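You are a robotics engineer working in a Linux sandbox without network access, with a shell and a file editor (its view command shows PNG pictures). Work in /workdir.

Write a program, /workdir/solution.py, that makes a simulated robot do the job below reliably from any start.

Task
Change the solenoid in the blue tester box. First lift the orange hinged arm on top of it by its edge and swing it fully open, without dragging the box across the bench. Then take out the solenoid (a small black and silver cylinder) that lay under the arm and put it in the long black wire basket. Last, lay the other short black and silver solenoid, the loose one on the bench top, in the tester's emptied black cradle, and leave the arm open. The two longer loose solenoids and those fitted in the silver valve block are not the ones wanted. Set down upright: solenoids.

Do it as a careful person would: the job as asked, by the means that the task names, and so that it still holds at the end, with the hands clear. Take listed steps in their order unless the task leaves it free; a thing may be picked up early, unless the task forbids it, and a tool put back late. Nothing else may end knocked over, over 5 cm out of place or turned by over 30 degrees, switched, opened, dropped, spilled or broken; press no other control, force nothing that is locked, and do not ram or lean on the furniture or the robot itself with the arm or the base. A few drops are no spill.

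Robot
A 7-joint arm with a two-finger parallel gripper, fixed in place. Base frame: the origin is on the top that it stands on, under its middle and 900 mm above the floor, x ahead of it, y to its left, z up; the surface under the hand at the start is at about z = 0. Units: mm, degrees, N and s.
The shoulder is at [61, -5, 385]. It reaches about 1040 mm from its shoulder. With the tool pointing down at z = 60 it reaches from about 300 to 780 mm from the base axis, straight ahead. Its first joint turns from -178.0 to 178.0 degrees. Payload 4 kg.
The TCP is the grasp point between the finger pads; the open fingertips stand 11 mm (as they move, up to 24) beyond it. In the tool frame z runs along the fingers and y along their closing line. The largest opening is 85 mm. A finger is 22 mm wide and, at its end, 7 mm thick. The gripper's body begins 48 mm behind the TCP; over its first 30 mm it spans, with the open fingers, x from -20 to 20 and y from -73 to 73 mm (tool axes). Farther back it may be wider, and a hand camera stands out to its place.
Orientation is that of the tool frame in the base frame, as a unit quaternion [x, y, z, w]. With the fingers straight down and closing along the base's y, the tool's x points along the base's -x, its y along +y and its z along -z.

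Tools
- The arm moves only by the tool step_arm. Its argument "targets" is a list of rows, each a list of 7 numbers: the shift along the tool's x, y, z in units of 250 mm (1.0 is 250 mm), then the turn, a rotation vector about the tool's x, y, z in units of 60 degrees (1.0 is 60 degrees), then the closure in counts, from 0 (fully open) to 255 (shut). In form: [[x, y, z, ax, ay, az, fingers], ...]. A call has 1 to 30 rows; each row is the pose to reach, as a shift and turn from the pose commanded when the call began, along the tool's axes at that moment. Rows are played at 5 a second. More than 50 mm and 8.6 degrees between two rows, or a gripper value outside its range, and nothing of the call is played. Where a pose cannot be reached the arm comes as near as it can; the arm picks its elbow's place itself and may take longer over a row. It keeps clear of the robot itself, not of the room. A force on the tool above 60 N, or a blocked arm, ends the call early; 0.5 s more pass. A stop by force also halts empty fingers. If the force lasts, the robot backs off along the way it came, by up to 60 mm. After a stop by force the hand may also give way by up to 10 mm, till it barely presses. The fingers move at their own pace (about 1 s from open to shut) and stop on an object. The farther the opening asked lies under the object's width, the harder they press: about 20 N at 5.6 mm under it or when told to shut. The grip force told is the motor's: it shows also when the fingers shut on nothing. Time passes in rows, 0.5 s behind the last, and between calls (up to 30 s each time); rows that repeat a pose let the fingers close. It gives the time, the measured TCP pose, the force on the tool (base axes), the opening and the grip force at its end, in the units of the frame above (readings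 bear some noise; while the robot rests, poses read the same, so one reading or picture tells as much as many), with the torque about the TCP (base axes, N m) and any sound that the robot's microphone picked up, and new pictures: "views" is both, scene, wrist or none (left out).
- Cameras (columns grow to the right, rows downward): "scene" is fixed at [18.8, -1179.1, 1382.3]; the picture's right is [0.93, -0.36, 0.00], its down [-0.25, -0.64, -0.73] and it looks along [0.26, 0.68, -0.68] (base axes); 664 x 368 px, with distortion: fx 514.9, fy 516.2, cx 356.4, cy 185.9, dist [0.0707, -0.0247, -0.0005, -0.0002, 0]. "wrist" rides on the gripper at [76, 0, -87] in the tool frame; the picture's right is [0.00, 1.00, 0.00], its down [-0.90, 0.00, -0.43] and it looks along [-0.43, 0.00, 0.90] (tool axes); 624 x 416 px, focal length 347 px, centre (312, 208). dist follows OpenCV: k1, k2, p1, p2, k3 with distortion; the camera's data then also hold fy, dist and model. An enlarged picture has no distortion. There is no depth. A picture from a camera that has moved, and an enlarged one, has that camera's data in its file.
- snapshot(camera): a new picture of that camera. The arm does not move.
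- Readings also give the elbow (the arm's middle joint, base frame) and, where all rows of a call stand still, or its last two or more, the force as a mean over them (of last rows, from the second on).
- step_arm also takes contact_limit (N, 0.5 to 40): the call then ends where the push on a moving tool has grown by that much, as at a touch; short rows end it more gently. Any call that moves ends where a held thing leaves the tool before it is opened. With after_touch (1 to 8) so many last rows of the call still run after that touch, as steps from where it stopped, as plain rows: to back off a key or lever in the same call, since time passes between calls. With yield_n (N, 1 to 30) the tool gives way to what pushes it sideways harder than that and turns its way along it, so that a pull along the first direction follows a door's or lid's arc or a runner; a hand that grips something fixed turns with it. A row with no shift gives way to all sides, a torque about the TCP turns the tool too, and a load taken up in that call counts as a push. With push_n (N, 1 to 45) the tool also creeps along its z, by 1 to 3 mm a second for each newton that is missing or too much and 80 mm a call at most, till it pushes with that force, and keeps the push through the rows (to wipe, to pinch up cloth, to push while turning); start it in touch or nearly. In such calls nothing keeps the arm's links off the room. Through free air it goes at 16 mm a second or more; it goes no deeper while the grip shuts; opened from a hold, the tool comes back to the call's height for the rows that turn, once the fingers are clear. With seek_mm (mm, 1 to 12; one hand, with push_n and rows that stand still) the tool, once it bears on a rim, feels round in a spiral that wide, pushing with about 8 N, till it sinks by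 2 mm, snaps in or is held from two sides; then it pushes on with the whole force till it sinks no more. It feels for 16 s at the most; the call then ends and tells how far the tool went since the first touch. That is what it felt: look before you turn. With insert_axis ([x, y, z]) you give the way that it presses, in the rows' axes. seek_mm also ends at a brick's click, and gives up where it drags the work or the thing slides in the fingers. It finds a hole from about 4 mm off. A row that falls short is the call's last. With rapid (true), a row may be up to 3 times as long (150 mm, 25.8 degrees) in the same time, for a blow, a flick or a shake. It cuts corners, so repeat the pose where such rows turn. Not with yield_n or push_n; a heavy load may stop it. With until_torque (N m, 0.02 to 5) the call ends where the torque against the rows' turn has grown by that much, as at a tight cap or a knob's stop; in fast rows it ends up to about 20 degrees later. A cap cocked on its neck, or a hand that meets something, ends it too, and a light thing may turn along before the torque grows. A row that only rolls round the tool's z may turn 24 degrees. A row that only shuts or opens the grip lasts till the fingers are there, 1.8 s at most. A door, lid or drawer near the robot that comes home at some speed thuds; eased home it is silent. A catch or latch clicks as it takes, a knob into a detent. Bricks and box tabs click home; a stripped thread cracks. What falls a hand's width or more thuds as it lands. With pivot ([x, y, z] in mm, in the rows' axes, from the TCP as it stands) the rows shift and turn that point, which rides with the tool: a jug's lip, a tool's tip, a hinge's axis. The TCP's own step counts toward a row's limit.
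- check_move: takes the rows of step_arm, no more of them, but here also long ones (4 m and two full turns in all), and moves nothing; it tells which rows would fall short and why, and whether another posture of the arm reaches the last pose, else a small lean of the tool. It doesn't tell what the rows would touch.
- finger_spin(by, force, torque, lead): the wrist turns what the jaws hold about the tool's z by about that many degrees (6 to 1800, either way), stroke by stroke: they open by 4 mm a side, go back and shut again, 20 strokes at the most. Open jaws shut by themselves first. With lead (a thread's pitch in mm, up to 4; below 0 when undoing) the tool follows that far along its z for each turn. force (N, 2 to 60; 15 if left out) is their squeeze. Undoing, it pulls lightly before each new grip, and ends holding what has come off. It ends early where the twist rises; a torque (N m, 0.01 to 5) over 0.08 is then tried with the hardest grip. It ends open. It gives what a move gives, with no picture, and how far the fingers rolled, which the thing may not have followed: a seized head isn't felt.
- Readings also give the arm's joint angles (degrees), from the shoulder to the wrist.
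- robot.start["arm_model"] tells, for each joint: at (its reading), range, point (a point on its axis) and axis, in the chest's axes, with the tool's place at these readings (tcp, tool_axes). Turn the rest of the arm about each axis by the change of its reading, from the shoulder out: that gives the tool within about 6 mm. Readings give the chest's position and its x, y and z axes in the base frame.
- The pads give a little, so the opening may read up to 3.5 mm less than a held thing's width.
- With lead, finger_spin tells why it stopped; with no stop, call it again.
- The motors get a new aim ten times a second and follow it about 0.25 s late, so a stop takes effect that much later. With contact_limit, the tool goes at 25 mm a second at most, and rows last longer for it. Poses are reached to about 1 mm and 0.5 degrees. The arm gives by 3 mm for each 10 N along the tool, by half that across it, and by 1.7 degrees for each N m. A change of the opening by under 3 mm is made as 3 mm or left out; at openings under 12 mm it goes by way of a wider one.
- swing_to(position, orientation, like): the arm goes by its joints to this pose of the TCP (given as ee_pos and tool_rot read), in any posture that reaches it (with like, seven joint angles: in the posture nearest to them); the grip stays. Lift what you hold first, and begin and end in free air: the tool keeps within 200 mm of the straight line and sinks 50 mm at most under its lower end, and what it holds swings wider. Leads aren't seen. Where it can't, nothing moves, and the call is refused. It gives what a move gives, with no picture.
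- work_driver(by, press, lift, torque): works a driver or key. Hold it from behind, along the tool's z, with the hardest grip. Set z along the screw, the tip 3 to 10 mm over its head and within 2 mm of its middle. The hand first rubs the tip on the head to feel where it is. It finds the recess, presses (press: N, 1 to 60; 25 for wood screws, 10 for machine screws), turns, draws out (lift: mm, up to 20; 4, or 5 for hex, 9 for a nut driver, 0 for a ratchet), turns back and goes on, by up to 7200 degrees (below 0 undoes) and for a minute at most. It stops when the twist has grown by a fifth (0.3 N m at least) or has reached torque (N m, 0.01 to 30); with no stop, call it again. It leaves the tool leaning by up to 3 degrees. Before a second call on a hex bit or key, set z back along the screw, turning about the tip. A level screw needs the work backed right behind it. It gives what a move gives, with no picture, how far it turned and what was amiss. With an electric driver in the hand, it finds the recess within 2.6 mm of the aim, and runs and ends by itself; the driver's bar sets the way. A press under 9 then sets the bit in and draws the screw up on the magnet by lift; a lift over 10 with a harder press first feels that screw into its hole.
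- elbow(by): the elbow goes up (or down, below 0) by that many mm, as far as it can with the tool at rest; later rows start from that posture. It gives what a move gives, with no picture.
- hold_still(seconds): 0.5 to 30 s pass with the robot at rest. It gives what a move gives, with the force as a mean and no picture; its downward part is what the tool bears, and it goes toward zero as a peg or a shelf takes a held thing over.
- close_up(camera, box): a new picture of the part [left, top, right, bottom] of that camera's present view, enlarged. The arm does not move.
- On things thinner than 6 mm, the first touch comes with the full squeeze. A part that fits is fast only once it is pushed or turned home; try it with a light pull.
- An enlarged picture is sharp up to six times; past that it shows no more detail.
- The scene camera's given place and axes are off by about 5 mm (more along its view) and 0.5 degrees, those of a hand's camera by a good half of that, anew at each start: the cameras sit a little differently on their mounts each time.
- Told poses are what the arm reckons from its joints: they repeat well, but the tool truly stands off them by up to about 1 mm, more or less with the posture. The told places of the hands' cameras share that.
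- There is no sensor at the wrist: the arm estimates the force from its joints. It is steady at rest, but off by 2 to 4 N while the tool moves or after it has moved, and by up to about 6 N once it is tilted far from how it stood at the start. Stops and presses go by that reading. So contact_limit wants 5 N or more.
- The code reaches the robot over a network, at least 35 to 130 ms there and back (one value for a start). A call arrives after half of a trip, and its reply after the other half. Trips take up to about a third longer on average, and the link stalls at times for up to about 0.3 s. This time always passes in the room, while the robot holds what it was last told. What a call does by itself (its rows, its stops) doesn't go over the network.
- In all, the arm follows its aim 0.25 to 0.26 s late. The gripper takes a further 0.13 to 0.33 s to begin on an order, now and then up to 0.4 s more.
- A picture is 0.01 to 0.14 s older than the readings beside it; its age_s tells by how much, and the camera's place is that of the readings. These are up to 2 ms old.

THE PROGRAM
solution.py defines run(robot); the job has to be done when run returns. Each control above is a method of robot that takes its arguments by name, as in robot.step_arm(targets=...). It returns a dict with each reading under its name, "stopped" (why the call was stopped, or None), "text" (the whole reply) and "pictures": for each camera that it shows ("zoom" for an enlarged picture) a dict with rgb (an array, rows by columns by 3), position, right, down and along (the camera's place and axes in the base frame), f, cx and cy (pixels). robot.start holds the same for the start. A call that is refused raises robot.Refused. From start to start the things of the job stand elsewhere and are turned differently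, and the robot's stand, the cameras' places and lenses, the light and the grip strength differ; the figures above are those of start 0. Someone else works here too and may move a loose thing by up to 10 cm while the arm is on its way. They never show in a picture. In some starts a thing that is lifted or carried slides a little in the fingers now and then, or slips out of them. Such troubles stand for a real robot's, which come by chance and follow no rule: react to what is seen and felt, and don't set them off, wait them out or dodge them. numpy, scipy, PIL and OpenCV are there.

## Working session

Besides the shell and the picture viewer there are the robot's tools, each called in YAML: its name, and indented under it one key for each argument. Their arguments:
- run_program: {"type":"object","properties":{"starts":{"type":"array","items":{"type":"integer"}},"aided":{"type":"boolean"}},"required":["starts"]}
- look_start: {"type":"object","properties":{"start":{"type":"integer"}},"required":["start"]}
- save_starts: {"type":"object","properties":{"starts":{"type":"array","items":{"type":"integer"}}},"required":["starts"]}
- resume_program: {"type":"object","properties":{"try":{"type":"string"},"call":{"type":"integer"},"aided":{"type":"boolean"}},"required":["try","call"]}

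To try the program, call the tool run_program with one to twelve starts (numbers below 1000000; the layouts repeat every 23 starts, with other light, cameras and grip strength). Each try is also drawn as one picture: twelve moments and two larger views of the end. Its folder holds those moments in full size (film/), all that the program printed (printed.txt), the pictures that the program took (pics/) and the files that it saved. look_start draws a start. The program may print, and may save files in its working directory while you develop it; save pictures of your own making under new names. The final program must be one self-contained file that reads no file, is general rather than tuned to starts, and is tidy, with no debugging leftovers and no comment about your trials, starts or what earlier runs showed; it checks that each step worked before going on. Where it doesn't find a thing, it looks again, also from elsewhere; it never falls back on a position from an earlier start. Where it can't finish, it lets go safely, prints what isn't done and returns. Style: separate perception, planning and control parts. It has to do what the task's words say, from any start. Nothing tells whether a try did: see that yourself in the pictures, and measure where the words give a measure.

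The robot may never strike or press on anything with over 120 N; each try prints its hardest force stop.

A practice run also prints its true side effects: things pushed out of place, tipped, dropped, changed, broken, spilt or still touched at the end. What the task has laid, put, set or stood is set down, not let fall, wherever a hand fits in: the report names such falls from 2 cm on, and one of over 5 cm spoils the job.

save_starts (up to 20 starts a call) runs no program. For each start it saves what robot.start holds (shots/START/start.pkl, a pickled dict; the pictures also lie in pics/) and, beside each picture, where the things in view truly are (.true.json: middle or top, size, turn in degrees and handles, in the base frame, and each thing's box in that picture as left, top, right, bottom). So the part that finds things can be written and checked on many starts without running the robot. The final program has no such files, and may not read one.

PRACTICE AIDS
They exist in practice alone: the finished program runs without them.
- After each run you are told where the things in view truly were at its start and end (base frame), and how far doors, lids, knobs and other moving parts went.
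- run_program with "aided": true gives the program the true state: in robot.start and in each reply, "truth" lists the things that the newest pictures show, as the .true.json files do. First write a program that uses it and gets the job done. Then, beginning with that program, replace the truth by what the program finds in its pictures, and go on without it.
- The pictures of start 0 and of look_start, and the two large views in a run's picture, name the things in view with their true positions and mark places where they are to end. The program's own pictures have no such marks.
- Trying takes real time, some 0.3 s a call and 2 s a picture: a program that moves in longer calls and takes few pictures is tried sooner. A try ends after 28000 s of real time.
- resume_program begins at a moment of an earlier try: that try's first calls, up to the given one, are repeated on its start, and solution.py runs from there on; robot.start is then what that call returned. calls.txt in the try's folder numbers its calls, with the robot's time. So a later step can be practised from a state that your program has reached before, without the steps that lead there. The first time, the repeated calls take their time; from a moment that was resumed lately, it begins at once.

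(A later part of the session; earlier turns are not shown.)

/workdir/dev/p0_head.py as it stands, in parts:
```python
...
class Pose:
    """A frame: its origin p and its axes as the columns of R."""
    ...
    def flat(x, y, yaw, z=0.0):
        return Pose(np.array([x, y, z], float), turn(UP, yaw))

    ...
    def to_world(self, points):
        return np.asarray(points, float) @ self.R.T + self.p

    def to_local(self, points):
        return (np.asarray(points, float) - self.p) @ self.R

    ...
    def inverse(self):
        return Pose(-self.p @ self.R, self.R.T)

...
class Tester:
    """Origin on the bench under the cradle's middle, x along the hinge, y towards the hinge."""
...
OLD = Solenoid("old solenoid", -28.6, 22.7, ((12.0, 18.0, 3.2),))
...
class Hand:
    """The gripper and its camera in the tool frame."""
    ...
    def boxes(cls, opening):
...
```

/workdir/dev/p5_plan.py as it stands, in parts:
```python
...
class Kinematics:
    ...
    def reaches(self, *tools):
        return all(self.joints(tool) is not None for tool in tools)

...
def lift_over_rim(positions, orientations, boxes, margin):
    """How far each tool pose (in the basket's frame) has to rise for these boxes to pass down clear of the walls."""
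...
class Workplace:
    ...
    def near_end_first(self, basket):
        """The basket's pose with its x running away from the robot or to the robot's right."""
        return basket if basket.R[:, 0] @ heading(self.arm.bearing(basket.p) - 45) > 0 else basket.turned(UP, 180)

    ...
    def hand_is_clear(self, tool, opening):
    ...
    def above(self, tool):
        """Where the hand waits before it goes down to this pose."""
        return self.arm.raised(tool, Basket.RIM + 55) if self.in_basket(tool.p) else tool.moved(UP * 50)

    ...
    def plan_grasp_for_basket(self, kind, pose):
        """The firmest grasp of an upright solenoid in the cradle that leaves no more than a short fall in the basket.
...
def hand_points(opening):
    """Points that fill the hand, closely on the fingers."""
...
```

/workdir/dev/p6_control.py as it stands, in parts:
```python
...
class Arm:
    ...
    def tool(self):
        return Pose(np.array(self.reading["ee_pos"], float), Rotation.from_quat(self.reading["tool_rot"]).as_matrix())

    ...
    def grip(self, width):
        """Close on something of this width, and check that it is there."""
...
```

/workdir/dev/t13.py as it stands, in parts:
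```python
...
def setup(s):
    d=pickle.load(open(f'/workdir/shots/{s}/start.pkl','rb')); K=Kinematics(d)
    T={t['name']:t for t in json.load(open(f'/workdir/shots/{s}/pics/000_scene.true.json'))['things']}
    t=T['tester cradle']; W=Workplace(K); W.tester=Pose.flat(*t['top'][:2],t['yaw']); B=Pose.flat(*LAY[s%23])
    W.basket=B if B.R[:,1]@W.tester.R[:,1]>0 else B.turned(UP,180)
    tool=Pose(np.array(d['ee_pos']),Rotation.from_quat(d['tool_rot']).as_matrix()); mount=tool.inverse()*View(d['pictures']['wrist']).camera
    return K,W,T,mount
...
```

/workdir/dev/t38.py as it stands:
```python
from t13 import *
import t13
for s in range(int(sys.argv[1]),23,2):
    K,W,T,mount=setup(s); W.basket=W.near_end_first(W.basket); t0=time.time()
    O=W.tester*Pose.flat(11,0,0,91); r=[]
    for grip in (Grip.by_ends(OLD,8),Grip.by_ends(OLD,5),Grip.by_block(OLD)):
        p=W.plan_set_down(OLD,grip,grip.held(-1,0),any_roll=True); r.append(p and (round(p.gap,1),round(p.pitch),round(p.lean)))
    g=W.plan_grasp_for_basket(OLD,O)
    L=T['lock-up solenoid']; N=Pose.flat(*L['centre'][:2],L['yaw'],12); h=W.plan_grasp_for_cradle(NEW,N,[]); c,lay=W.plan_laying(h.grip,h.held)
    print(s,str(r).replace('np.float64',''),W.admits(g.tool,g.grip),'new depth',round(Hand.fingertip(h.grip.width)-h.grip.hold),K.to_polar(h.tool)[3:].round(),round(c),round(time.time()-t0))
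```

```bash
cd /workdir/dev; cat p4_sol.py
```

```text
# ---- the solenoids --------------------------------------------------------------------

@functools.lru_cache(maxsize=None)
def round_edges(kind):
    """Edge points of the round parts as seen from +z: rows of [point, direction, weight]."""
    def flanks(start, end, radius, count):
        return [(x, side * radius, 0, 1, 0, 0, 1.5) for x in np.linspace(start, end, 2 * count + 1)[1::2] for side in (-1, 1)]

    def arc(x, radius, count, far_side=False):
        angles = np.radians(np.linspace(-62, 62, count) + 180 * far_side)
        return [(x, radius * np.sin(a), radius * np.cos(a), 0, np.cos(a), -np.sin(a), 1.0) for a in angles]

    rows = flanks(kind.back + 1, kind.FRONT - 2, kind.RADIUS, 10)
    for x, radius in ((kind.back + 0.3, kind.RADIUS - 0.2), (kind.FRONT, kind.DISC_RADIUS)):
        rows += arc(x, radius, 9) + arc(x, radius, 7, far_side=True)
    land = kind.FRONT + 0.7
    for start, end, radius in kind.necks:
        rows += flanks(land, start, kind.NOZZLE_RADIUS, 2) + flanks(start, end, radius, 2)
        rows += arc(start, kind.NOZZLE_RADIUS - 0.2, 4) + arc(end, kind.NOZZLE_RADIUS - 0.2, 4)
        land = end
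    rows += flanks(land, kind.tip, kind.NOZZLE_RADIUS, 2)
    rows += arc(kind.tip, kind.NOZZLE_RADIUS - 0.2, 4) + arc(kind.tip, kind.NOZZLE_RADIUS - 0.2, 4, far_side=True)
    return np.array(rows, np.float32)


@functools.lru_cache(maxsize=None)
def connector_edges():
    """Edge points of the block, bars and tabs: rows of [point, direction, weight, one face's normal, the other's]."""
    rows = []
    for box, weight in zip((Solenoid.BLOCK, *Solenoid.GOLD_BARS, *Solenoid.COPPER_TABS), (0.55, 0.9, 0.9, 0.9, 0.9)):
        half = (box[1] - box[0]) / 2
        for (along, first, second), one, other in itertools.product(((X, Y, UP), (Y, UP, X), (UP, X, Y)), (-1, 1), (-1, 1)):
            count = max(round(half @ along / 1.9), 1)
            for share in np.linspace(-1, 1, 2 * count + 1)[1::2]:
                point = box.mean(0) + half * (along * share + first * one + second * other)
                rows.append((*point, *along, weight * (half @ along) / count, *first * one, *second * other))
    return np.array(rows, np.float32)


def hidden_by_solenoid(kind, points, to_eye, connector):
    """Which of its own points (in its own frame) the solenoid hides from the eye."""
    (x, y, z), (dx, dy, dz) = np.moveaxis(points, -1, 0), np.moveaxis(np.where(np.abs(to_eye) < 1e-4, 1e-4, to_eye), -1, 0)

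    def slab(start, rate, low, high):
        one, other = (low - start) / rate, (high - start) / rate
        return np.minimum(one, other), np.maximum(one, other)

    def tube(radius):
        rate = dy * dy + dz * dz
        nearest = -(y * dy + z * dz) / rate
        half = np.sqrt(np.maximum(nearest * nearest - (y * y + z * z - radius * radius) / rate, 0))
        return nearest - half, nearest + half

    def crossed(*spans):
        return functools.reduce(np.minimum, [end for _, end in spans]) - functools.reduce(
            np.maximum, [start for start, _ in spans], 0) > 1.0

    hidden = (crossed(tube(kind.RADIUS - 0.4), slab(x, dx, kind.back + 0.4, kind.FRONT - 0.3))
              | crossed(tube(kind.NOZZLE_RADIUS - 1), slab(x, dx, kind.tip - 3, kind.tip - 0.2)))
    if connector:
        low, high = (kind.BLOCK + [[0.2], [-0.2]]).tolist()
        hidden |= crossed(*map(slab, (x, y, z), (dx, dy, dz), low, high))
    return hidden


class SolenoidMatcher:
    """Scores poses of a solenoid in one view: by the direction of the picture's edges wherever the solenoid
    should show one, and by its black can, bright nozzle and coppery contacts."""

    DIRECTIONS = 12

    def __init__(self, view, near):
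        self.view, self.scale = view, view.pixels_per_mm(near)
        sigma = max(0.3 * self.scale, 0.7)
        colour = blur(np.log(view.rgb.astype(np.float32) + 20), sigma)

        def slopes(image):
            gx, gy = (cv2.Sobel(image, cv2.CV_32F, *order) * sigma / 8 for order in ((1, 0), (0, 1)))
            xx, yy, xy = (gx * gx).mean(2), (gy * gy).mean(2), (gx * gy).mean(2)
            return np.sqrt(xx + yy), np.arctan2(-2 * xy, yy - xx)

        slope, twice_angle = slopes(colour)
        crisp = np.maximum(slope - slopes(blur(colour, 2 * sigma))[0], 0)
        strength = view.free_mask() * 1.5 * crisp ** 2 / (crisp ** 2 + 0.5 * cv2.dilate(crisp, np.ones((5, 5))) ** 2 + 0.012 ** 2)
        self.edges = [strength * np.maximum(np.cos(twice_angle - np.float32(2 * np.pi * k / self.DIRECTIONS)), 0) ** 3
                      for k in range(self.DIRECTIONS)]
        self.light, self.warmth = blur(view.brightness(), 0.8 * self.scale), colour[..., 0] - colour[..., 2]
        self.paint, self.maps = ramp(np.abs(blur(self.warmth, self.scale) - 0.05), 0.3, 0.6), {}

    def blurred_maps(self, softness):
        """How much an edge of each direction stands out from the clutter round it (stacked), and the copper's tint."""
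        around = lambda image, mm: cv2.blur(image, (int(mm * self.scale) | 1,) * 2)
        spread = [np.minimum(blur(edges, softness * self.scale) * (0.6 + 2 * softness), 1) for edges in self.edges]
        copper = ramp(self.warmth - around(self.warmth, 30).clip(0), 0.1, 0.35)
        return np.vstack([each - around(each, 12) for each in spread]), blur(copper, softness * self.scale)

    def pixels(self, points, origins, axes):
        return self.view.project(origins[:, None] + points @ axes.transpose(0, 2, 1))

    def shades(self, kind, origins, axes):
        """How black the can is times how bright the nozzle is (0 to 1), less any colour that they show."""
        can = self.pixels(lattice(np.linspace(kind.back + 5, -9, 3), (-7, 7), (-5, 5)), origins, axes)
        nozzle = self.pixels(lattice(np.linspace(13, kind.tip - 2, 3), [0], [0]), origins, axes)
        share = lambda pixels, low, high: np.nan_to_num(ramp(sample(self.light, pixels, np.nan), low, high), nan=0.4).mean(1)
        return (share(can, 5.3, 4.5) * share(nozzle, 3.9, 5.0)
                - 0.7 * (sample(self.paint, can).mean(1) + sample(self.paint, nozzle).mean(1)))

    def score(self, kind, origins, axes, softness, connector=True):
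        """Without the connector, the score is the same at any roll."""
        eye = ((self.view.camera.p - origins)[:, None] @ axes).astype(np.float32)
        towards = eye[:, 0] / np.linalg.norm(eye, axis=2)
        up = towards * np.float32([0, 1, 1]) / np.linalg.norm(towards[:, 1:], axis=1, keepdims=True)
        facing = np.stack([np.broadcast_to(X, up.shape), np.cross(up, X), up], 1).astype(np.float32)
        edges = round_edges(kind)
        parts = [(edges[:, :3] @ facing, edges[:, 3:6] @ facing, np.tile(edges[:, 6], (len(eye), 1)))]
        if connector:
            edges = connector_edges()
            faces = (towards @ edges[:, 7:10].T > 0.03).astype(int) + (towards @ edges[:, 10:].T > 0.03)
            parts.append((*(np.tile(edges[:, k:k + 3], (len(eye), 1, 1)) for k in (0, 3)),
                          edges[:, 6] * np.float32([0, 1, 0.4])[faces]))
        points, along, weights = (np.concatenate(each, 1) for each in zip(*parts))
        to_eye = (eye - points) / np.linalg.norm(eye, axis=2, keepdims=True)
        weights = weights * ~hidden_by_solenoid(kind, points, to_eye, connector) * np.sqrt(1.2 - (along * towards[:, None]).sum(2) ** 2)

        if softness not in self.maps:
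            self.maps[softness] = self.blurred_maps(softness)
        edge_maps, copper = self.maps[softness]
        pixels = self.pixels(points, origins, axes)
        u, v = np.moveaxis(self.pixels(points + along, origins, axes) - pixels, -1, 0)
        pixels = np.clip(pixels, 0, self.view.size - 1)
        pixels[..., 1] += np.round(np.arctan2(v, u) / np.pi * self.DIRECTIONS) % self.DIRECTIONS * self.view.size[1]
        agreement = sample(edge_maps, pixels)
        score = (weights * (agreement - 0.05)).sum(1) + 15 * self.shades(kind, origins, axes)
        if connector:
            contacts = np.tile(np.vstack([kind.GOLD_BARS, kind.COPPER_TABS]).mean(1) + UP, (len(eye), 1, 1))
            in_sight = ~hidden_by_solenoid(kind, contacts, (eye - contacts) / np.linalg.norm(eye, axis=2, keepdims=True), True)
            score += 3 * (in_sight * (sample(copper, self.pixels(contacts, origins, axes)) - 0.15)).sum(1)
        return score


@dataclass(frozen=True)
class Sighting:
    """A fit of a solenoid to one or more views."""
    kind: Solenoid
    pose: Pose
    score: float
    matchers: tuple
    SURE, LIKELY = 33.0, 26.0

    @property
    def plainly_upright(self):
        return self.score > self.SURE + 5 and tilt_of(self.pose) < 9

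    def refined(self, softness, spread=(1, 1, 1, 2, 3, 4), floor=None):
        """The best fit near this one. With a floor, the solenoid should rest on or just above that."""
        def score(rows):
            origins, axes = solenoid_poses(rows, self.pose)
            total = np.mean([each.score(self.kind, origins, axes, softness) for each in self.matchers], 0)
            gap = 0 if floor is None else origins[:, 2] - self.kind.depth_below_origin(axes) - floor
            return total - np.maximum(-gap, 0.4 * gap)

        row, value = evolve(score, np.zeros(6), np.multiply(spread, softness), 9)
        origins, axes = solenoid_poses(row[None], self.pose)
        return replace(self, pose=Pose(origins[0], axes[0]), score=value)

    def body_fitted(self, softness, spread):
        """The best fit of the round parts alone: place, heading and pitch."""
        frame = Pose.flat(*self.pose.p[:2], self.pose.yaw, self.pose.p[2])

        def score(rows):
            total = np.mean([each.score(self.kind, *solenoid_poses(rows, frame), softness, False) for each in self.matchers], 0)
            return total - 0.04 * np.abs(rows[:, 4]) - 0.1 * np.abs(rows[:, 2])

        row, value = evolve(score, [0, 0, 0, 0, pitch_of(self.pose), 0], (*spread, 0), 8, 72)
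        origins, axes = solenoid_poses(row[None], frame)
        return replace(self, pose=Pose(origins[0], axes[0]), score=value)

    def roll_fitted(self, floor=None):
        """The best fit at any roll about this one's axis. With a floor, it is moved onto that along the line of sight."""
        rows = lattice((-0.7, 0.7), (-0.6, 0.6), [0], [0], (-7, 0, 7), range(-180, 180, 4))
        scores = sum(each.score(self.kind, *solenoid_poses(rows, self.pose), 0.6) for each in self.matchers)
        fits = []
        for origin, axes in zip(*solenoid_poses(np.array(distinct_peaks(rows, scores, (9, 9, 1, 1, 20, 14), 4)), self.pose)):
            if floor is not None:
                ray = origin - self.matchers[0].view.camera.p
                origin = origin + ray * (floor + self.kind.depth_below_origin(axes) - origin[2]) / ray[2]
            fits.append(replace(self, pose=Pose(origin, axes)).refined(0.6, (1.2, 1.2, 1.5, 3, 6, 5), floor))
        return best_of([fit.refined(0.4, floor=floor) for fit in best_of(fits, 2)], 1)[0]

    def triangulated(self, matchers):
        """Fitted afresh with these further views, which fix its height and show more of its roll."""
        joint = replace(self, matchers=(*self.matchers, *matchers))
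        ray = unit(self.matchers[0].view.camera.p - self.pose.p)
        starts = [replace(joint, pose=self.pose.moved(ray * nearer)) for nearer in (-10, 0, 10, 20, 30)]
        body = best_of([start.body_fitted(0.9, (2, 2, 4, 5, 10)) for start in starts], 1)[0]
        return body.body_fitted(0.6, (0.8, 0.8, 1.5, 2, 4)).roll_fitted()

    def settled_on(self, floor):
        """Moved onto the floor along the last line of sight, where it lies that close to it."""
        gap = self.pose.p[2] - self.kind.depth_below_origin(self.pose.R) - floor
        ray = self.pose.p - self.matchers[-1].view.camera.p
        return replace(self, pose=self.pose.moved(-ray * gap / ray[2])) if -4 < gap < 2.5 else self

    def is_the_other_kind(self):
        other = replace(self, kind=OLD if self.kind is NEW else NEW)
        DEBUG('kinds', other.refined(0.7).refined(0.4).score, self.refined(0.4).score)
        return other.refined(0.7).refined(0.4).score > self.refined(0.4).score + 1


def solenoid_poses(rows, frame):
    """Origins and axes for rows of [x, y, z, yaw, pitch, roll] given in a frame."""
    return frame.to_world(rows[:, :3]), frame.R @ Rotation.from_euler("ZYX", rows[:, 3:], degrees=True).as_matrix()


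def best_of(sightings, count):
    """The best few sightings that differ from each other."""
    kept = []
    for new in sorted(sightings, key=lambda sighting: -sighting.score):
        if all(np.linalg.norm(new.pose.p - old.pose.p) > 4 or angle_between(new.pose.R, old.pose.R) > 10 for old in kept):
            kept.append(new)
    return kept[:count]


def spot_solenoids(matcher, kind, places):
    """Rough, level poses of the likeliest solenoids with their origins at any of these places."""
    rows = np.column_stack([np.repeat(places, 30, 0), np.tile(np.arange(0, 360, 12), len(places))])
    ahead = heading(rows[:, 3])
    can, nozzle = (sample(matcher.light, matcher.view.project(rows[:, :3] + x * ahead), np.nan) for x in (-17, 17))
    rows = np.pad(rows[(can < 5.4) & (nozzle > 3.9) & (nozzle > can - 0.3)], ((0, 0), (0, 2)))
    if not len(rows):
        return []

    def in_parts(score, rows):
        return np.concatenate([score(kind, *solenoid_poses(part, WORLD)) for part in np.array_split(rows, len(rows) // 500 + 1)])

    rows = rows[np.argsort(-in_parts(matcher.shades, rows))[:12000]]
    scores = in_parts(functools.partial(matcher.score, softness=1.6, connector=False), rows)
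    return [Pose.flat(*row[[0, 1, 3, 2]]) for row in distinct_peaks(rows, scores, (7, 7, 1, 20, 1, 1), 14)]


def search_solenoid(view, kind, places):
    """The best sighting of a solenoid that rests at one of these places (at its axis's height); None if there is none."""
    matcher = SolenoidMatcher(view, places.mean(0))
    bodies = best_of([Sighting(kind, pose, 0.0, (matcher,)).body_fitted(0.9, (2.5, 2.5, 0, 7, 14))
                      for pose in spot_solenoids(matcher, kind, places)], 5)
    bodies = best_of([body.body_fitted(0.6, (0.8, 0.8, 2, 2.5, 6)) for body in bodies], 2)
    floor_under = lambda point: places[np.argmin(np.linalg.norm(places - point, axis=1)), 2] - kind.RADIUS
    return next(iter(best_of([body.roll_fitted(floor_under(body.pose.p)) for body in bodies], 1)), None)


def shows_black(view, places):
    """Whether a black patch, large enough for part of a can, lies at any of these places."""
    size = int(5 * view.pixels_per_mm(places.mean(0))) | 1
    light = cv2.dilate(np.nan_to_num(view.brightness(), nan=6.0), np.ones((size, size)))
    return sample(light, view.project(places), 6.0).min() < 4.5


def small_things(view, level):
    """Places at this level where a lone, partly black thing of about a can's size lies, likeliest first."""
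    span = np.arange(-960, 961, 3.0)
    places = lattice(span, span, [level])
    light = sample(view.brightness(), view.project(places), np.nan).reshape(len(span), -1)
    light = np.nan_to_num(light, nan=float(np.nanmedian(view.brightness())))
    darkest = cv2.blur(cv2.erode(light, np.ones((4, 4))), (5, 5))
    around = cv2.blur(cv2.erode(light, np.ones((2, 2))), (3, 3))
    shifted = lambda angle, mm: np.roll(around, np.round(mm / 3 * heading(angle)[:2]).astype(int), (0, 1))
    near = np.array([shifted(angle, 27) for angle in range(0, 360, 30)])
    far = np.array([shifted(angle, 39) for angle in range(0, 360, 15)])
    lone = np.minimum(np.minimum(near[:6], near[6:]).max(0), np.sort(far, 0)[2]) - np.maximum(darkest, 3.3)
    lone = (np.minimum(lone, 0.9) - 0.5 * np.abs(far - np.median(far, 0)).mean(0)).ravel()
    distance = np.hypot(places[:, 0], places[:, 1])
    likely = (lone > 0.15) & (distance > 150) & (distance < 950)
    return distinct_peaks(places[likely], lone[likely], (45, 45, 1), 8)
```

```bash
cd /workdir/dev; export OMP_NUM_THREADS=1 OPENBLAS_NUM_THREADS=1; (python t38.py 0 > o1.txt 2>&1 &  python t38.py 1 > o2.txt 2>&1; wait); cat o1.txt o2.txt | sort -n
```

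```text
0 [((4.0), 0, -8), ((1.2), 0, -8), ((0.0), 0, 0)] True new depth 9 [-4.  9. 23.] 8 3
1 [((10.2), 1, 4), ((7.6), 0, 5), ((0.0), 0, 5)] True new depth 9 [  0.  -0. -78.] 0 3
2 [((12.0), 9, 6), ((6.0), 15, 1), ((0.0), 2, 16)] True new depth 9 [-5.  9. 29.] 3 3
3 [((16.8), 14, 12), ((14.6), 14, 16), ((0.0), 12, 14)] True new depth 9 [  3.   4. -33.] 1 3
4 [((6.7), 12, 0), ((4.0), 14, -1), ((0.0), 5, 9)] True new depth 9 [  -4.    3. -126.] 1 3
5 [((9.7), 0, 4), ((6.0), 3, 2), ((0.0), 0, 4)] True new depth 9 [  -8.    6. -123.] 3 3
6 [((31.2), 0, 27), ((29.0), 0, 28), ((5.5), 3, 24)] True new depth 9 [10. -0. 88.] 3 4
7 [((4.7), 7, -4), ((1.1), 9, -6), ((0.0), 0, 4)] True new depth 7 [ 12.   9. -55.] 10 2
8 [((31.0), 11, 24), ((23.8), 16, 20), ((0.0), 24, 14)] True new depth 7 [ 13.   8. -57.] 5 4
9 [((9.2), 10, 2), ((3.6), 13, 0), ((0.0), 3, 13)] True new depth 9 [   0.   -0. -104.] 0 3
10 [((6.3), 0, -2), ((3.7), 0, -2), ((0.0), 0, 0)] True new depth 9 [-2.  5. 18.] 1 3
11 [((13.4), 0, 9), ((10.6), 1, 9), ((0.0), 0, 11)] True new depth 9 [  0.  -0. -61.] 0 3
12 [((6.4), 0, -2), ((3.7), 0, -2), ((0.0), 0, 0)] True new depth 7 [-0. 15.  1.] 10 2
13 [((7.6), 15, 0), ((5.2), 15, 0), ((0.0), 7, 9)] True new depth 9 [ 0. -0. 71.] 0 3
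14 [((16.2), 0, 13), ((13.7), 0, 13), ((0.0), 0, 14)] True new depth 9 [ 0. -0. 46.] 0 3
15 [((12.8), 0, 8), ((9.8), 0, 8), ((0.0), 0, 9)] True new depth 9 [  2.  10. -11.] 3 3
16 [((15.3), 0, 10), ((12.1), 0, 11), ((0.0), 0, 11)] False new depth 9 [  0.  -0. -44.] 0 3
17 [((30.0), 12, 23), ((23.3), 16, 19), ((0.0), 24, 14)] True new depth 9 [  9.   4. 115.] 3 4
18 [((17.1), 18, 16), ((15.0), 18, 15), ((0.0), 15, 12)] True new depth 9 [ 0. -0. 27.] 5 4
19 [((21.6), 0, 17), ((18.4), 1, 18), ((0.0), 0, 17)] True new depth 9 [ 0. -0. -8.] 0 4
20 [((5.0), 0, -5), ((1.7), 0, -7), ((0.0), 0, 0)] True new depth 9 [ 4. -4. 45.] 1 3
21 [((7.7), 0, 0), ((4.1), 2, -1), ((0.0), 0, 0)] True new depth 9 [ 2. -5. 18.] 1 3
22 [((7.6), 13, 0), ((4.6), 13, 1), ((0.0), 3, 14)] True new depth 9 [  7.   7. 132.] 3 3
```

```bash
cd /workdir/dev; export OMP_NUM_THREADS=1 OPENBLAS_NUM_THREADS=1; cat > t40.py <<'E'
from t13 import *
K,W,T,mount=setup(16); W.basket=W.near_end_first(W.basket)
O=W.tester*Pose.flat(11,0,0,91); g=W.plan_grasp_for_basket(OLD,O)
print(g.grip,K.reaches(g.tool),K.reaches(W.above(g.tool)),[W.hand_is_clear(g.tool,o) for o in (g.grip.opening,g.grip.width)])
print((W.basket.inverse()*g.tool).p, (W.tester.inverse()*g.tool).p,(W.tester.inverse()*g.tool).R, (W.basket.inverse()*W.tester).p,(W.basket.inverse()*W.tester).yaw)
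l=W.basket.inverse()*g.tool
print(lift_over_rim(l.p[None], l.R[None], Hand.boxes(65), 1.0))
P=W.tester.to_local(g.tool.to_world(hand_points(65))); x,y,z=P.T
for (x0, x1), (y0, y1), top in Tester.KEEP_OUT: print(((np.abs(x) > x0) & (np.abs(x) < x1) & (y > y0) & (y < y1) & (z < top)).sum())
behind_arm = (y - Tester.HINGE[1]) - (z - Tester.HINGE[2]) * np.tan(np.radians(Tester.ARM_OPEN - 90))
m=((np.abs(x) < 57) & (behind_arm > -10) & (behind_arm < 30) & (z < Tester.HINGE[2] + Tester.ARM_LENGTH + 4)); print(P[m])
E
python t40.py
```

```text
Grip(centre=np.float64(-2.950000000000001), width=51.3, hold=np.float64(15.879902767301289), across=False, play=14.0) False True [True, True]
[-422.9 -226.   106.6] [  8.   -2.9 106.6] [[ 0.  -1.   0. ]
 [-1.  -0.   0.2]
 [-0.2  0.  -1. ]] [-431.  -223.2    0. ] 0.9999999999999929
[-inf]
0
0
0
0
0
0
0
[]
```

run_program:
  starts: [3,11,16,19,17,33]
  aided: true

```text
start 3: the program ran to its end; ended at 346 s after 177 calls; force stops 0; side effects: none; picture: runs/018_start3/film.png
truly, at the start (base frame, mm): probe arm middle [562.0, 109.0, 115.0], turned to 0.1 degrees (shut -9.0, open 106.0); spare solenoid middle [550.0, 86.0, 94.0], turned -45.0 degrees; mesh basket top [952.0, -55.0, 5.0], turned 149.0 degrees; lock-up solenoid middle [218.0, -317.0, 16.0], turned -9.0 degrees; tester cradle top [544.0, 92.0, 79.0], turned -45.0 degrees; solenoid tester middle [544.0, 92.0, 60.0], turned -45.0 degrees; steel parts dish middle [474.0, -134.0, 21.0], turned -45.0 degrees
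truly, at the end (base frame, mm): probe arm middle [600.0, 147.0, 152.0], turned to 106.0 degrees (shut -9.0, open 106.0); spare solenoid middle [903.0, -5.0, 19.0], turned -44.0 degrees; mesh basket top [952.0, -55.0, 5.0], turned 149.0 degrees; lock-up solenoid middle [544.0, 92.0, 95.0], turned 135.0 degrees; tester cradle top [544.0, 92.0, 79.0], turned -45.0 degrees; solenoid tester middle [544.0, 92.0, 60.0], turned -45.0 degrees; tester on key middle [516.0, 7.0, 35.0], slid to -0.0 (shut 0.0, open 2.0); test key middle [544.0, -22.0, 35.0], slid to -0.0 (shut 0.0, open 2.0); solenoid tester plug middle [723.0, 328.0, 200.0], turned -45.0 degrees; solenoid tester cord middle [664.0, 264.0, 38.0]; servo cover middle [375.0, -49.0, 6.0], turned -45.0 degrees; steel parts dish middle [474.0, -135.0, 21.0], turned -42.0 degrees; bath heat key middle [315.0, 259.0, 45.0], slid to -0.0 (shut 0.0, open 2.0); funnel middle [276.0, 50.0, 63.0], turned -45.0 degrees; bath lid middle [311.0, 396.0, 205.0], turned -45.0 degrees; ultrasonic bath plug middle [525.0, 526.0, 270.0], turned -45.0 degrees
truly, parts that move: probe arm turns from -9 (shut) to 106 (open) degrees: 0.1 at the start, 0.1 to 106 on the way, 106 at the end; tester on key slides from 0 (shut) to 2 (open) mm: -0 at the start, -0 to -0 on the way, -0 at the end; test key slides from 0 (shut) to 2 (open) mm: -0 at the start, -0 to -0 on the way, -0 at the end; bath heat key slides from 0 (shut) to 2 (open) mm: -0 at the start, -0 to -0 on the way, -0 at the end; bath start key slides from 0 (shut) to 2 (open) mm: -0 at the start, -0 to -0 on the way, -0 at the end; pliers handle turns from 0 (shut) to 24 (open) degrees: -0 at the start, -0 to -0 on the way, -0 at the end
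Trying again: the new solenoid is no longer where it was.
Trying again: the solenoid slipped out of the fingers.
Trying again: the solenoid slipped out of the fingers.
Done: the old solenoid is in the basket, the new one in the cradle, and the orange arm is open.

start 11: the program ran to its end; ended at 302 s after 151 calls; force stops 0; side effects: none; picture: runs/018_start11/film.png
truly, at the start (base frame, mm): probe arm middle [526.0, 74.0, 115.0], turned to 0.1 degrees (shut -9.0, open 106.0); spare solenoid middle [515.0, 51.0, 94.0], turned -45.0 degrees; lock-up solenoid middle [346.0, -534.0, 16.0], turned -33.0 degrees; tester cradle top [509.0, 57.0, 79.0], turned -45.0 degrees; solenoid tester middle [509.0, 57.0, 60.0], turned -45.0 degrees; steel parts dish middle [438.0, -170.0, 21.0], turned -45.0 degrees
truly, at the end (base frame, mm): probe arm middle [564.0, 112.0, 152.0], turned to 106.0 degrees (shut -9.0, open 106.0); spare solenoid middle [825.0, 26.0, 20.0], turned -68.0 degrees; mesh basket top [880.0, -60.0, 5.0], turned -61.0 degrees; lock-up solenoid middle [509.0, 57.0, 95.0], turned -45.0 degrees; tester cradle top [509.0, 57.0, 79.0], turned -45.0 degrees; solenoid tester middle [509.0, 57.0, 60.0], turned -45.0 degrees; tester on key middle [480.0, -29.0, 35.0], slid to -0.0 (shut 0.0, open 2.0); test key middle [509.0, -57.0, 35.0], slid to -0.0 (shut 0.0, open 2.0); solenoid tester plug middle [688.0, 292.0, 200.0], turned -45.0 degrees; solenoid tester cord middle [628.0, 229.0, 38.0]; servo cover middle [339.0, -85.0, 6.0], turned -45.0 degrees; steel parts dish middle [438.0, -170.0, 21.0], turned -45.0 degrees; bath heat key middle [280.0, 224.0, 45.0], slid to -0.0 (shut 0.0, open 2.0); funnel middle [240.0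, 14.0, 63.0], turned -45.0 degrees; bath lid middle [276.0, 361.0, 205.0], turned -45.0 degrees; ultrasonic bath plug middle [490.0, 490.0, 270.0], turned -45.0 degrees
truly, parts that move: probe arm turns from -9 (shut) to 106 (open) degrees: 0.1 at the start, 0.1 to 106 on the way, 106 at the end; tester on key slides from 0 (shut) to 2 (open) mm: -0 at the start, -0 to -0 on the way, -0 at the end; test key slides from 0 (shut) to 2 (open) mm: -0 at the start, -0 to -0 on the way, -0 at the end; pliers handle turns from 0 (shut) to 24 (open) degrees: -0 at the start, -0 to -0 on the way, -0 at the end; bath heat key slides from 0 (shut) to 2 (open) mm: -0 at the start, -0 to -0 on the way, -0 at the end
Trying again: the new solenoid is no longer where it was.
Trying again: the fingers met something beside the new solenoid.
Done: the old solenoid is in the basket, the new one in the cradle, and the orange arm is open.

start 16: the program ran to its end; ended at 324 s after 157 calls; force stops 0; side effects: none; picture: runs/018_start16/film.png
truly, at the start (base frame, mm): probe arm middle [456.0, 144.0, 115.0], turned to 0.1 degrees (shut -9.0, open 106.0); spare solenoid middle [444.0, 121.0, 94.0], turned -45.0 degrees; mesh basket top [898.0, -28.0, 5.0], turned -46.0 degrees; lock-up solenoid middle [269.0, -396.0, 16.0], turned -16.0 degrees; tester cradle top [438.0, 127.0, 79.0], turned -45.0 degrees; solenoid tester middle [438.0, 127.0, 60.0], turned -45.0 degrees; bath lid middle [205.0, 431.0, 205.0], turned -45.0 degrees; solenoid tester plug middle [617.0, 363.0, 200.0], turned -45.0 degrees; ultrasonic bath middle [205.0, 431.0, 93.0], turned -45.0 degrees; ultrasonic bath cord middle [376.0, 544.0, 68.0]; solenoid tester cord middle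 [558.0, 299.0, 38.0]; funnel middle [170.0, 85.0, 63.0], turned -45.0 degrees
truly, at the end (base frame, mm): probe arm middle [494.0, 183.0, 152.0], turned to 106.0 degrees (shut -9.0, open 106.0); spare solenoid middle [831.0, 45.0, 19.0], turned -50.0 degrees; mesh basket top [898.0, -28.0, 5.0], turned -46.0 degrees; lock-up solenoid middle [438.0, 129.0, 95.0], turned 135.0 degrees; tester cradle top [438.0, 127.0, 79.0], turned -45.0 degrees; solenoid tester middle [438.0, 127.0, 60.0], turned -45.0 degrees; tester on key middle [410.0, 42.0, 35.0], slid to -0.0 (shut 0.0, open 2.0); test key middle [438.0, 14.0, 35.0], slid to -0.0 (shut 0.0, open 2.0); solenoid tester plug middle [617.0, 363.0, 200.0], turned -45.0 degrees; solenoid tester cord middle [558.0, 299.0, 38.0]; servo cover middle [269.0, -14.0, 6.0], turned -45.0 degrees; steel parts dish middle [368.0, -99.0, 21.0], turned -45.0 degrees; bath heat key middle [209.0, 294.0, 45.0], slid to -0.0 (shut 0.0, open 2.0); funnel middle [170.0, 85.0, 63.0], turned -45.0 degrees; bath lid middle [205.0, 431.0, 205.0], turned -45.0 degrees; ultrasonic bath plug middle [419.0, 561.0, 270.0], turned -45.0 degrees
truly, parts that move: probe arm turns from -9 (shut) to 106 (open) degrees: 0.1 at the start, 0.1 to 106 on the way, 106 at the end; tester on key slides from 0 (shut) to 2 (open) mm: -0 at the start, -0 to -0 on the way, -0 at the end; test key slides from 0 (shut) to 2 (open) mm: -0 at the start, -0 to -0 on the way, -0 at the end; pliers handle turns from 0 (shut) to 24 (open) degrees: -0 at the start, -0 to -0 on the way, -0 at the end; bath heat key slides from 0 (shut) to 2 (open) mm: -0 at the start, -0 to -0 on the way, -0 at the end
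Trying again: the new solenoid is no longer where it was.
Trying again: the solenoid slipped out of the fingers.
Trying again: the solenoid slipped out of the fingers.
Done: the old solenoid is in the basket, the new one in the cradle, and the orange arm is open.

start 19: the program ran to its end; ended at 162 s after 86 calls; force stops 0; side effects: none; picture: runs/018_start19/film.png
truly, at the start (base frame, mm): probe arm middle [562.0, 109.0, 115.0], turned to 0.1 degrees (shut -9.0, open 106.0); spare solenoid middle [550.0, 86.0, 94.0], turned -45.0 degrees; mesh basket top [871.0, -94.0, 5.0], turned -83.0 degrees; lock-up solenoid middle [433.0, -320.0, 16.0], turned 41.0 degrees; tester cradle top [544.0, 92.0, 79.0], turned -45.0 degrees; solenoid tester middle [544.0, 92.0, 60.0], turned -45.0 degrees; steel parts dish middle [474.0, -134.0, 21.0], turned -45.0 degrees; test key middle [544.0, -22.0, 35.0], slid to -0.0 (shut 0.0, open 2.0); tester on key middle [516.0, 7.0, 35.0], slid to -0.0 (shut 0.0, open 2.0); servo cover middle [375.0, -49.0, 6.0], turned -45.0 degrees
truly, at the end (base frame, mm): probe arm middle [600.0, 147.0, 152.0], turned to 106.0 degrees (shut -9.0, open 106.0); spare solenoid middle [874.0, -84.0, 19.0], turned -84.0 degrees; lock-up solenoid middle [544.0, 92.0, 95.0], turned -44.0 degrees; tester cradle top [544.0, 92.0, 79.0], turned -45.0 degrees; solenoid tester middle [544.0, 92.0, 60.0], turned -45.0 degrees; tester on key middle [516.0, 7.0, 35.0], slid to -0.0 (shut 0.0, open 2.0); test key middle [544.0, -22.0, 35.0], slid to -0.0 (shut 0.0, open 2.0); solenoid tester plug middle [723.0, 328.0, 200.0], turned -45.0 degrees; solenoid tester cord middle [664.0, 264.0, 38.0]; servo cover middle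 [375.0, -49.0, 6.0], turned -45.0 degrees; steel parts dish middle [474.0, -134.0, 21.0], turned -45.0 degrees; bath heat key middle [315.0, 259.0, 45.0], slid to -0.0 (shut 0.0, open 2.0); funnel middle [276.0, 50.0, 63.0], turned -45.0 degrees; bath lid middle [311.0, 396.0, 205.0], turned -45.0 degrees
truly, parts that move: probe arm turns from -9 (shut) to 106 (open) degrees: 0.1 at the start, 0.1 to 106 on the way, 106 at the end; test key slides from 0 (shut) to 2 (open) mm: -0 at the start, -0 to -0 on the way, -0 at the end; tester on key slides from 0 (shut) to 2 (open) mm: -0 at the start, -0 to -0 on the way, -0 at the end; bath heat key slides from 0 (shut) to 2 (open) mm: -0 at the start, -0 to -0 on the way, -0 at the end
Done: the old solenoid is in the basket, the new one in the cradle, and the orange arm is open.

start 17: the program ran to its end; ended at 175 s after 87 calls; force stops 0; side effects: none; picture: runs/018_start17/film.png
truly, at the start (base frame, mm): probe arm middle [526.0, 74.0, 115.0], turned to 0.1 degrees (shut -9.0, open 106.0); spare solenoid middle [515.0, 51.0, 94.0], turned -45.0 degrees; mesh basket top [969.0, -99.0, 5.0], turned -46.0 degrees; lock-up solenoid middle [327.0, -241.0, 16.0], turned -25.0 degrees; tester cradle top [509.0, 57.0, 79.0], turned -45.0 degrees; solenoid tester middle [509.0, 57.0, 60.0], turned -45.0 degrees; tester on key middle [480.0, -29.0, 35.0], slid to -0.0 (shut 0.0, open 2.0); test key middle [509.0, -57.0, 35.0], slid to -0.0 (shut 0.0, open 2.0); steel parts dish middle [438.0, -170.0, 21.0], turned -45.0 degrees; servo cover middle [339.0, -85.0, 6.0], turned -45.0 degrees; funnel middle [240.0, 14.0, 63.0], turned -45.0 degrees
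truly, at the end (base frame, mm): probe arm middle [564.0, 112.0, 152.0], turned to 106.0 degrees (shut -9.0, open 106.0); spare solenoid middle [935.0, -36.0, 19.0], turned -49.0 degrees; lock-up solenoid middle [508.0, 57.0, 94.0], turned -44.0 degrees; tester cradle top [509.0, 57.0, 79.0], turned -45.0 degrees; solenoid tester middle [509.0, 57.0, 60.0], turned -45.0 degrees; tester on key middle [480.0, -29.0, 35.0], slid to -0.0 (shut 0.0, open 2.0); test key middle [509.0, -57.0, 35.0], slid to -0.0 (shut 0.0, open 2.0); solenoid tester plug middle [688.0, 292.0, 200.0], turned -45.0 degrees; solenoid tester cord middle [629.0, 228.0, 38.0]; servo cover middle [339.0, -85.0, 6.0], turned -45.0 degrees; steel parts dish middle [438.0, -170.0, 21.0], turned -45.0 degrees; bath heat key middle [280.0, 224.0, 45.0], slid to -0.0 (shut 0.0, open 2.0); funnel middle [240.0, 14.0, 63.0], turned -45.0 degrees; bath lid middle [276.0, 361.0, 205.0], turned -45.0 degrees; bath start key middle [252.0, 252.0, 45.0], slid to -0.0 (shut 0.0, open 2.0)
truly, parts that move: probe arm turns from -9 (shut) to 106 (open) degrees: 0.1 at the start, 0.1 to 106 on the way, 106 at the end; tester on key slides from 0 (shut) to 2 (open) mm: -0 at the start, -0 to -0 on the way, -0 at the end; test key slides from 0 (shut) to 2 (open) mm: -0 at the start, -0 to -0 on the way, -0 at the end; bath start key slides from 0 (shut) to 2 (open) mm: -0 at the start, -0 to -0 on the way, -0 at the end; bath heat key slides from 0 (shut) to 2 (open) mm: -0 at the start, -0 to -0 on the way, -0 at the end
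Done: the old solenoid is in the basket, the new one in the cradle, and the orange arm is open.

start 33: the program ran to its end; ended at 179 s after 98 calls; force stops 0; side effects: none; picture: runs/018_start33/film.png
truly, at the start (base frame, mm): probe arm middle [491.0, 109.0, 115.0], turned to 0.1 degrees (shut -9.0, open 106.0); spare solenoid middle [480.0, 86.0, 94.0], turned -45.0 degrees; mesh basket top [851.0, -83.0, 5.0], turned 130.0 degrees; lock-up solenoid middle [187.0, -361.0, 16.0], turned 38.0 degrees; tester cradle top [474.0, 92.0, 79.0], turned -45.0 degrees; solenoid tester middle [474.0, 92.0, 60.0], turned -45.0 degrees; solenoid tester plug middle [653.0, 328.0, 200.0], turned -45.0 degrees; bath lid middle [240.0, 396.0, 205.0], turned -45.0 degrees; solenoid tester cord middle [593.0, 264.0, 38.0]
truly, at the end (base frame, mm): probe arm middle [529.0, 147.0, 152.0], turned to 106.0 degrees (shut -9.0, open 106.0); spare solenoid middle [779.0, -31.0, 19.0], turned -51.0 degrees; mesh basket top [851.0, -83.0, 5.0], turned 130.0 degrees; lock-up solenoid middle [473.0, 92.0, 94.0], turned -45.0 degrees; tester cradle top [474.0, 92.0, 79.0], turned -45.0 degrees; solenoid tester middle [474.0, 92.0, 60.0], turned -45.0 degrees; tester on key middle [445.0, 7.0, 35.0], slid to -0.0 (shut 0.0, open 2.0); test key middle [473.0, -22.0, 35.0], slid to -0.0 (shut 0.0, open 2.0); solenoid tester plug middle [653.0, 328.0, 200.0], turned -45.0 degrees; solenoid tester cord middle [593.0, 264.0, 38.0]; servo cover middle [304.0, -49.0, 6.0], turned -45.0 degrees; steel parts dish middle [403.0, -134.0, 21.0], turned -45.0 degrees; bath heat key middle [245.0, 259.0, 45.0], slid to -0.0 (shut 0.0, open 2.0); funnel middle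 [205.0, 50.0, 63.0], turned -45.0 degrees; bath lid middle [240.0, 396.0, 205.0], turned -45.0 degrees; ultrasonic bath plug middle [455.0, 526.0, 270.0], turned -45.0 degrees
truly, parts that move: probe arm turns from -9 (shut) to 106 (open) degrees: 0.1 at the start, 0.1 to 106 on the way, 106 at the end; tester on key slides from 0 (shut) to 2 (open) mm: -0 at the start, -0 to -0 on the way, -0 at the end; test key slides from 0 (shut) to 2 (open) mm: -0 at the start, -0 to -0 on the way, -0 at the end; pliers handle turns from 0 (shut) to 24 (open) degrees: -0 at the start, -0 to -0 on the way, -0 at the end; bath heat key slides from 0 (shut) to 2 (open) mm: -0 at the start, -0 to -0 on the way, -0 at the end
Trying again: the new solenoid is no longer where it was.
Done: the old solenoid is in the basket, the new one in the cradle, and the orange arm is open.
```

```bash
cd /workdir; cat runs/018_start11/debug.txt | cut -c1-150 | sed -n 1,200p | grep -v '^  #' | tail -60
```

```text
   truth spare [826.0 24.0 86.0] -67.0 tilt 2 [70.0 102.0]
   truth spare [827.0 24.0 30.0] -67.0 tilt 1 [15.0 46.0]
basket short 0.65 7.86 [0.7 0.8 -0.3]
   truth spare [825.0 26.0 20.0] -68.0 tilt 0 [4.0 35.0]
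fit wrist old 35 [825.5 24.3 16.8] -68.6 -1.11 0.02 41.6
fit scene new 24 [228.7 611.9 20.5] 104.7 -13.6 -160.5 18.3
fit scene new 24 [343.4 -543.1 14.0] -33.1 -3.65 -0.84 47.6
kinds 41.3 47.7
fit wrist new 35 [347.2 -535.4 11.8] -32.0 0.84 -1.12 45.8
kinds 32.9 46.1
grasp 0.59 54.5 [-0.4 0.7 -60.3]
confirm [349.3 -534.6 9.9] -34.2 -1.82 0.18 54.6
  joint [347.5 -535.6 13.0] -32.1 1.67 -0.52 46.4
grip 53.9 34.8
   truth lock- [346.0 -533.0 65.0] -33.0 tilt 1 [49.0 81.0]
   truth lock- [543.0 -103.0 241.0] -42.0 tilt 1 [225.0 257.0]
   truth lock- [508.0 57.0 184.0] -46.0 tilt 1 [168.0 200.0]
refit [0.6 0.2] 0.00 0.83
in hand [-0.3 2.5 -4.2] [0.1 -2.7 -2.9] 46.0 rolled 3.90 46.3
   truth lock- [507.0 55.0 148.0] -43.0 tilt 2 [132.0 165.0]
   truth lock- [507.0 55.0 120.0] -43.0 tilt 2 [104.0 137.0]
   truth lock- [507.0 54.0 99.0] -43.0 tilt 2 [83.0 116.0]
cradle short 1.98 -0.00 [0.9 1.9 2.9]
   truth lock- [511.0 61.0 94.0] -42.0 tilt 24 [75.0 113.0]
fit wrist new 35 [510.4 57.7 92.3] -41.8 0.42 -25.1 52.0
kinds 42.0 52.5
sides 2 [510.7 57.9 91.6] -41.6 0.41 -24.7 55.7
grasp 28.1 54.5 [-5.7 8.3 -143.2]
   truth lock- [461.0 110.0 90.0] -44.0 tilt 30 [71.0 109.0]
confirm [510.6 55.7 92.6] -47.3 -5.56 -22.5 6.60
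SETBACK the new solenoid is no longer where it was
fit wrist new 35 [482.2 80.5 98.9] 135.6 -2.01 -158.3 32.4
kinds 27.6 32.6
sides 2 [483.5 84.7 87.7] 135.1 1.39 -180.0 27.3
grasp 510.4 54.5 [13.3 -29.0 46.6]
confirm [483.5 85.4 86.4] 137.3 2.25 161.5 33.0
  joint [483.3 85.0 87.5] 135.3 1.36 158.5 26.8
stop stopped in row 9: the force on the tool changed by as much a [478.3 81.2 125.4] [0.1 0.4 2.1]
SETBACK the fingers met something beside the new solenoid
fit wrist new 35 [461.7 106.9 87.0] -45.3 0.09 -29.6 53.5
kinds 40.8 54.5
sides 2 [461.6 106.6 86.9] -44.4 -0.57 -29.9 55.0
grasp 17.1 54.5 [-0.5 -0.3 29.9]
confirm [460.7 106.1 86.1] -44.4 0.26 -30.2 54.9
  joint [461.5 106.7 87.1] -44.3 -0.08 -29.9 52.4
grip 53.9 34.6
   truth lock- [461.0 110.0 140.0] -44.0 tilt 30 [121.0 160.0]
   truth lock- [508.0 58.0 187.0] -45.0 tilt 0 [172.0 203.0]
   truth lock- [509.0 57.0 188.0] -45.0 tilt 0 [173.0 204.0]
refit [0.2 -0.6] 1.20 0.41
in hand [-1.0 -0.4 -3.3] [0.7 -1.4 0.7] 50.4 rolled 0.96 53.4
   truth lock- [508.0 58.0 148.0] -45.0 tilt 0 [133.0 164.0]
   truth lock- [509.0 58.0 120.0] -45.0 tilt 0 [105.0 136.0]
   truth lock- [509.0 57.0 97.0] -45.0 tilt 0 [82.0 113.0]
cradle short 0.21 0.00 [0.7 2.2 -0.2]
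   truth lock- [509.0 57.0 95.0] -45.0 tilt 0 [79.0 110.0]
fit wrist new 35 [509.3 54.9 92.0] -44.9 1.13 0.08 52.5
kinds 39.9 53.2
refit [0.2 -0.2] 0.00 0.77
arm 108.0 0.87
```

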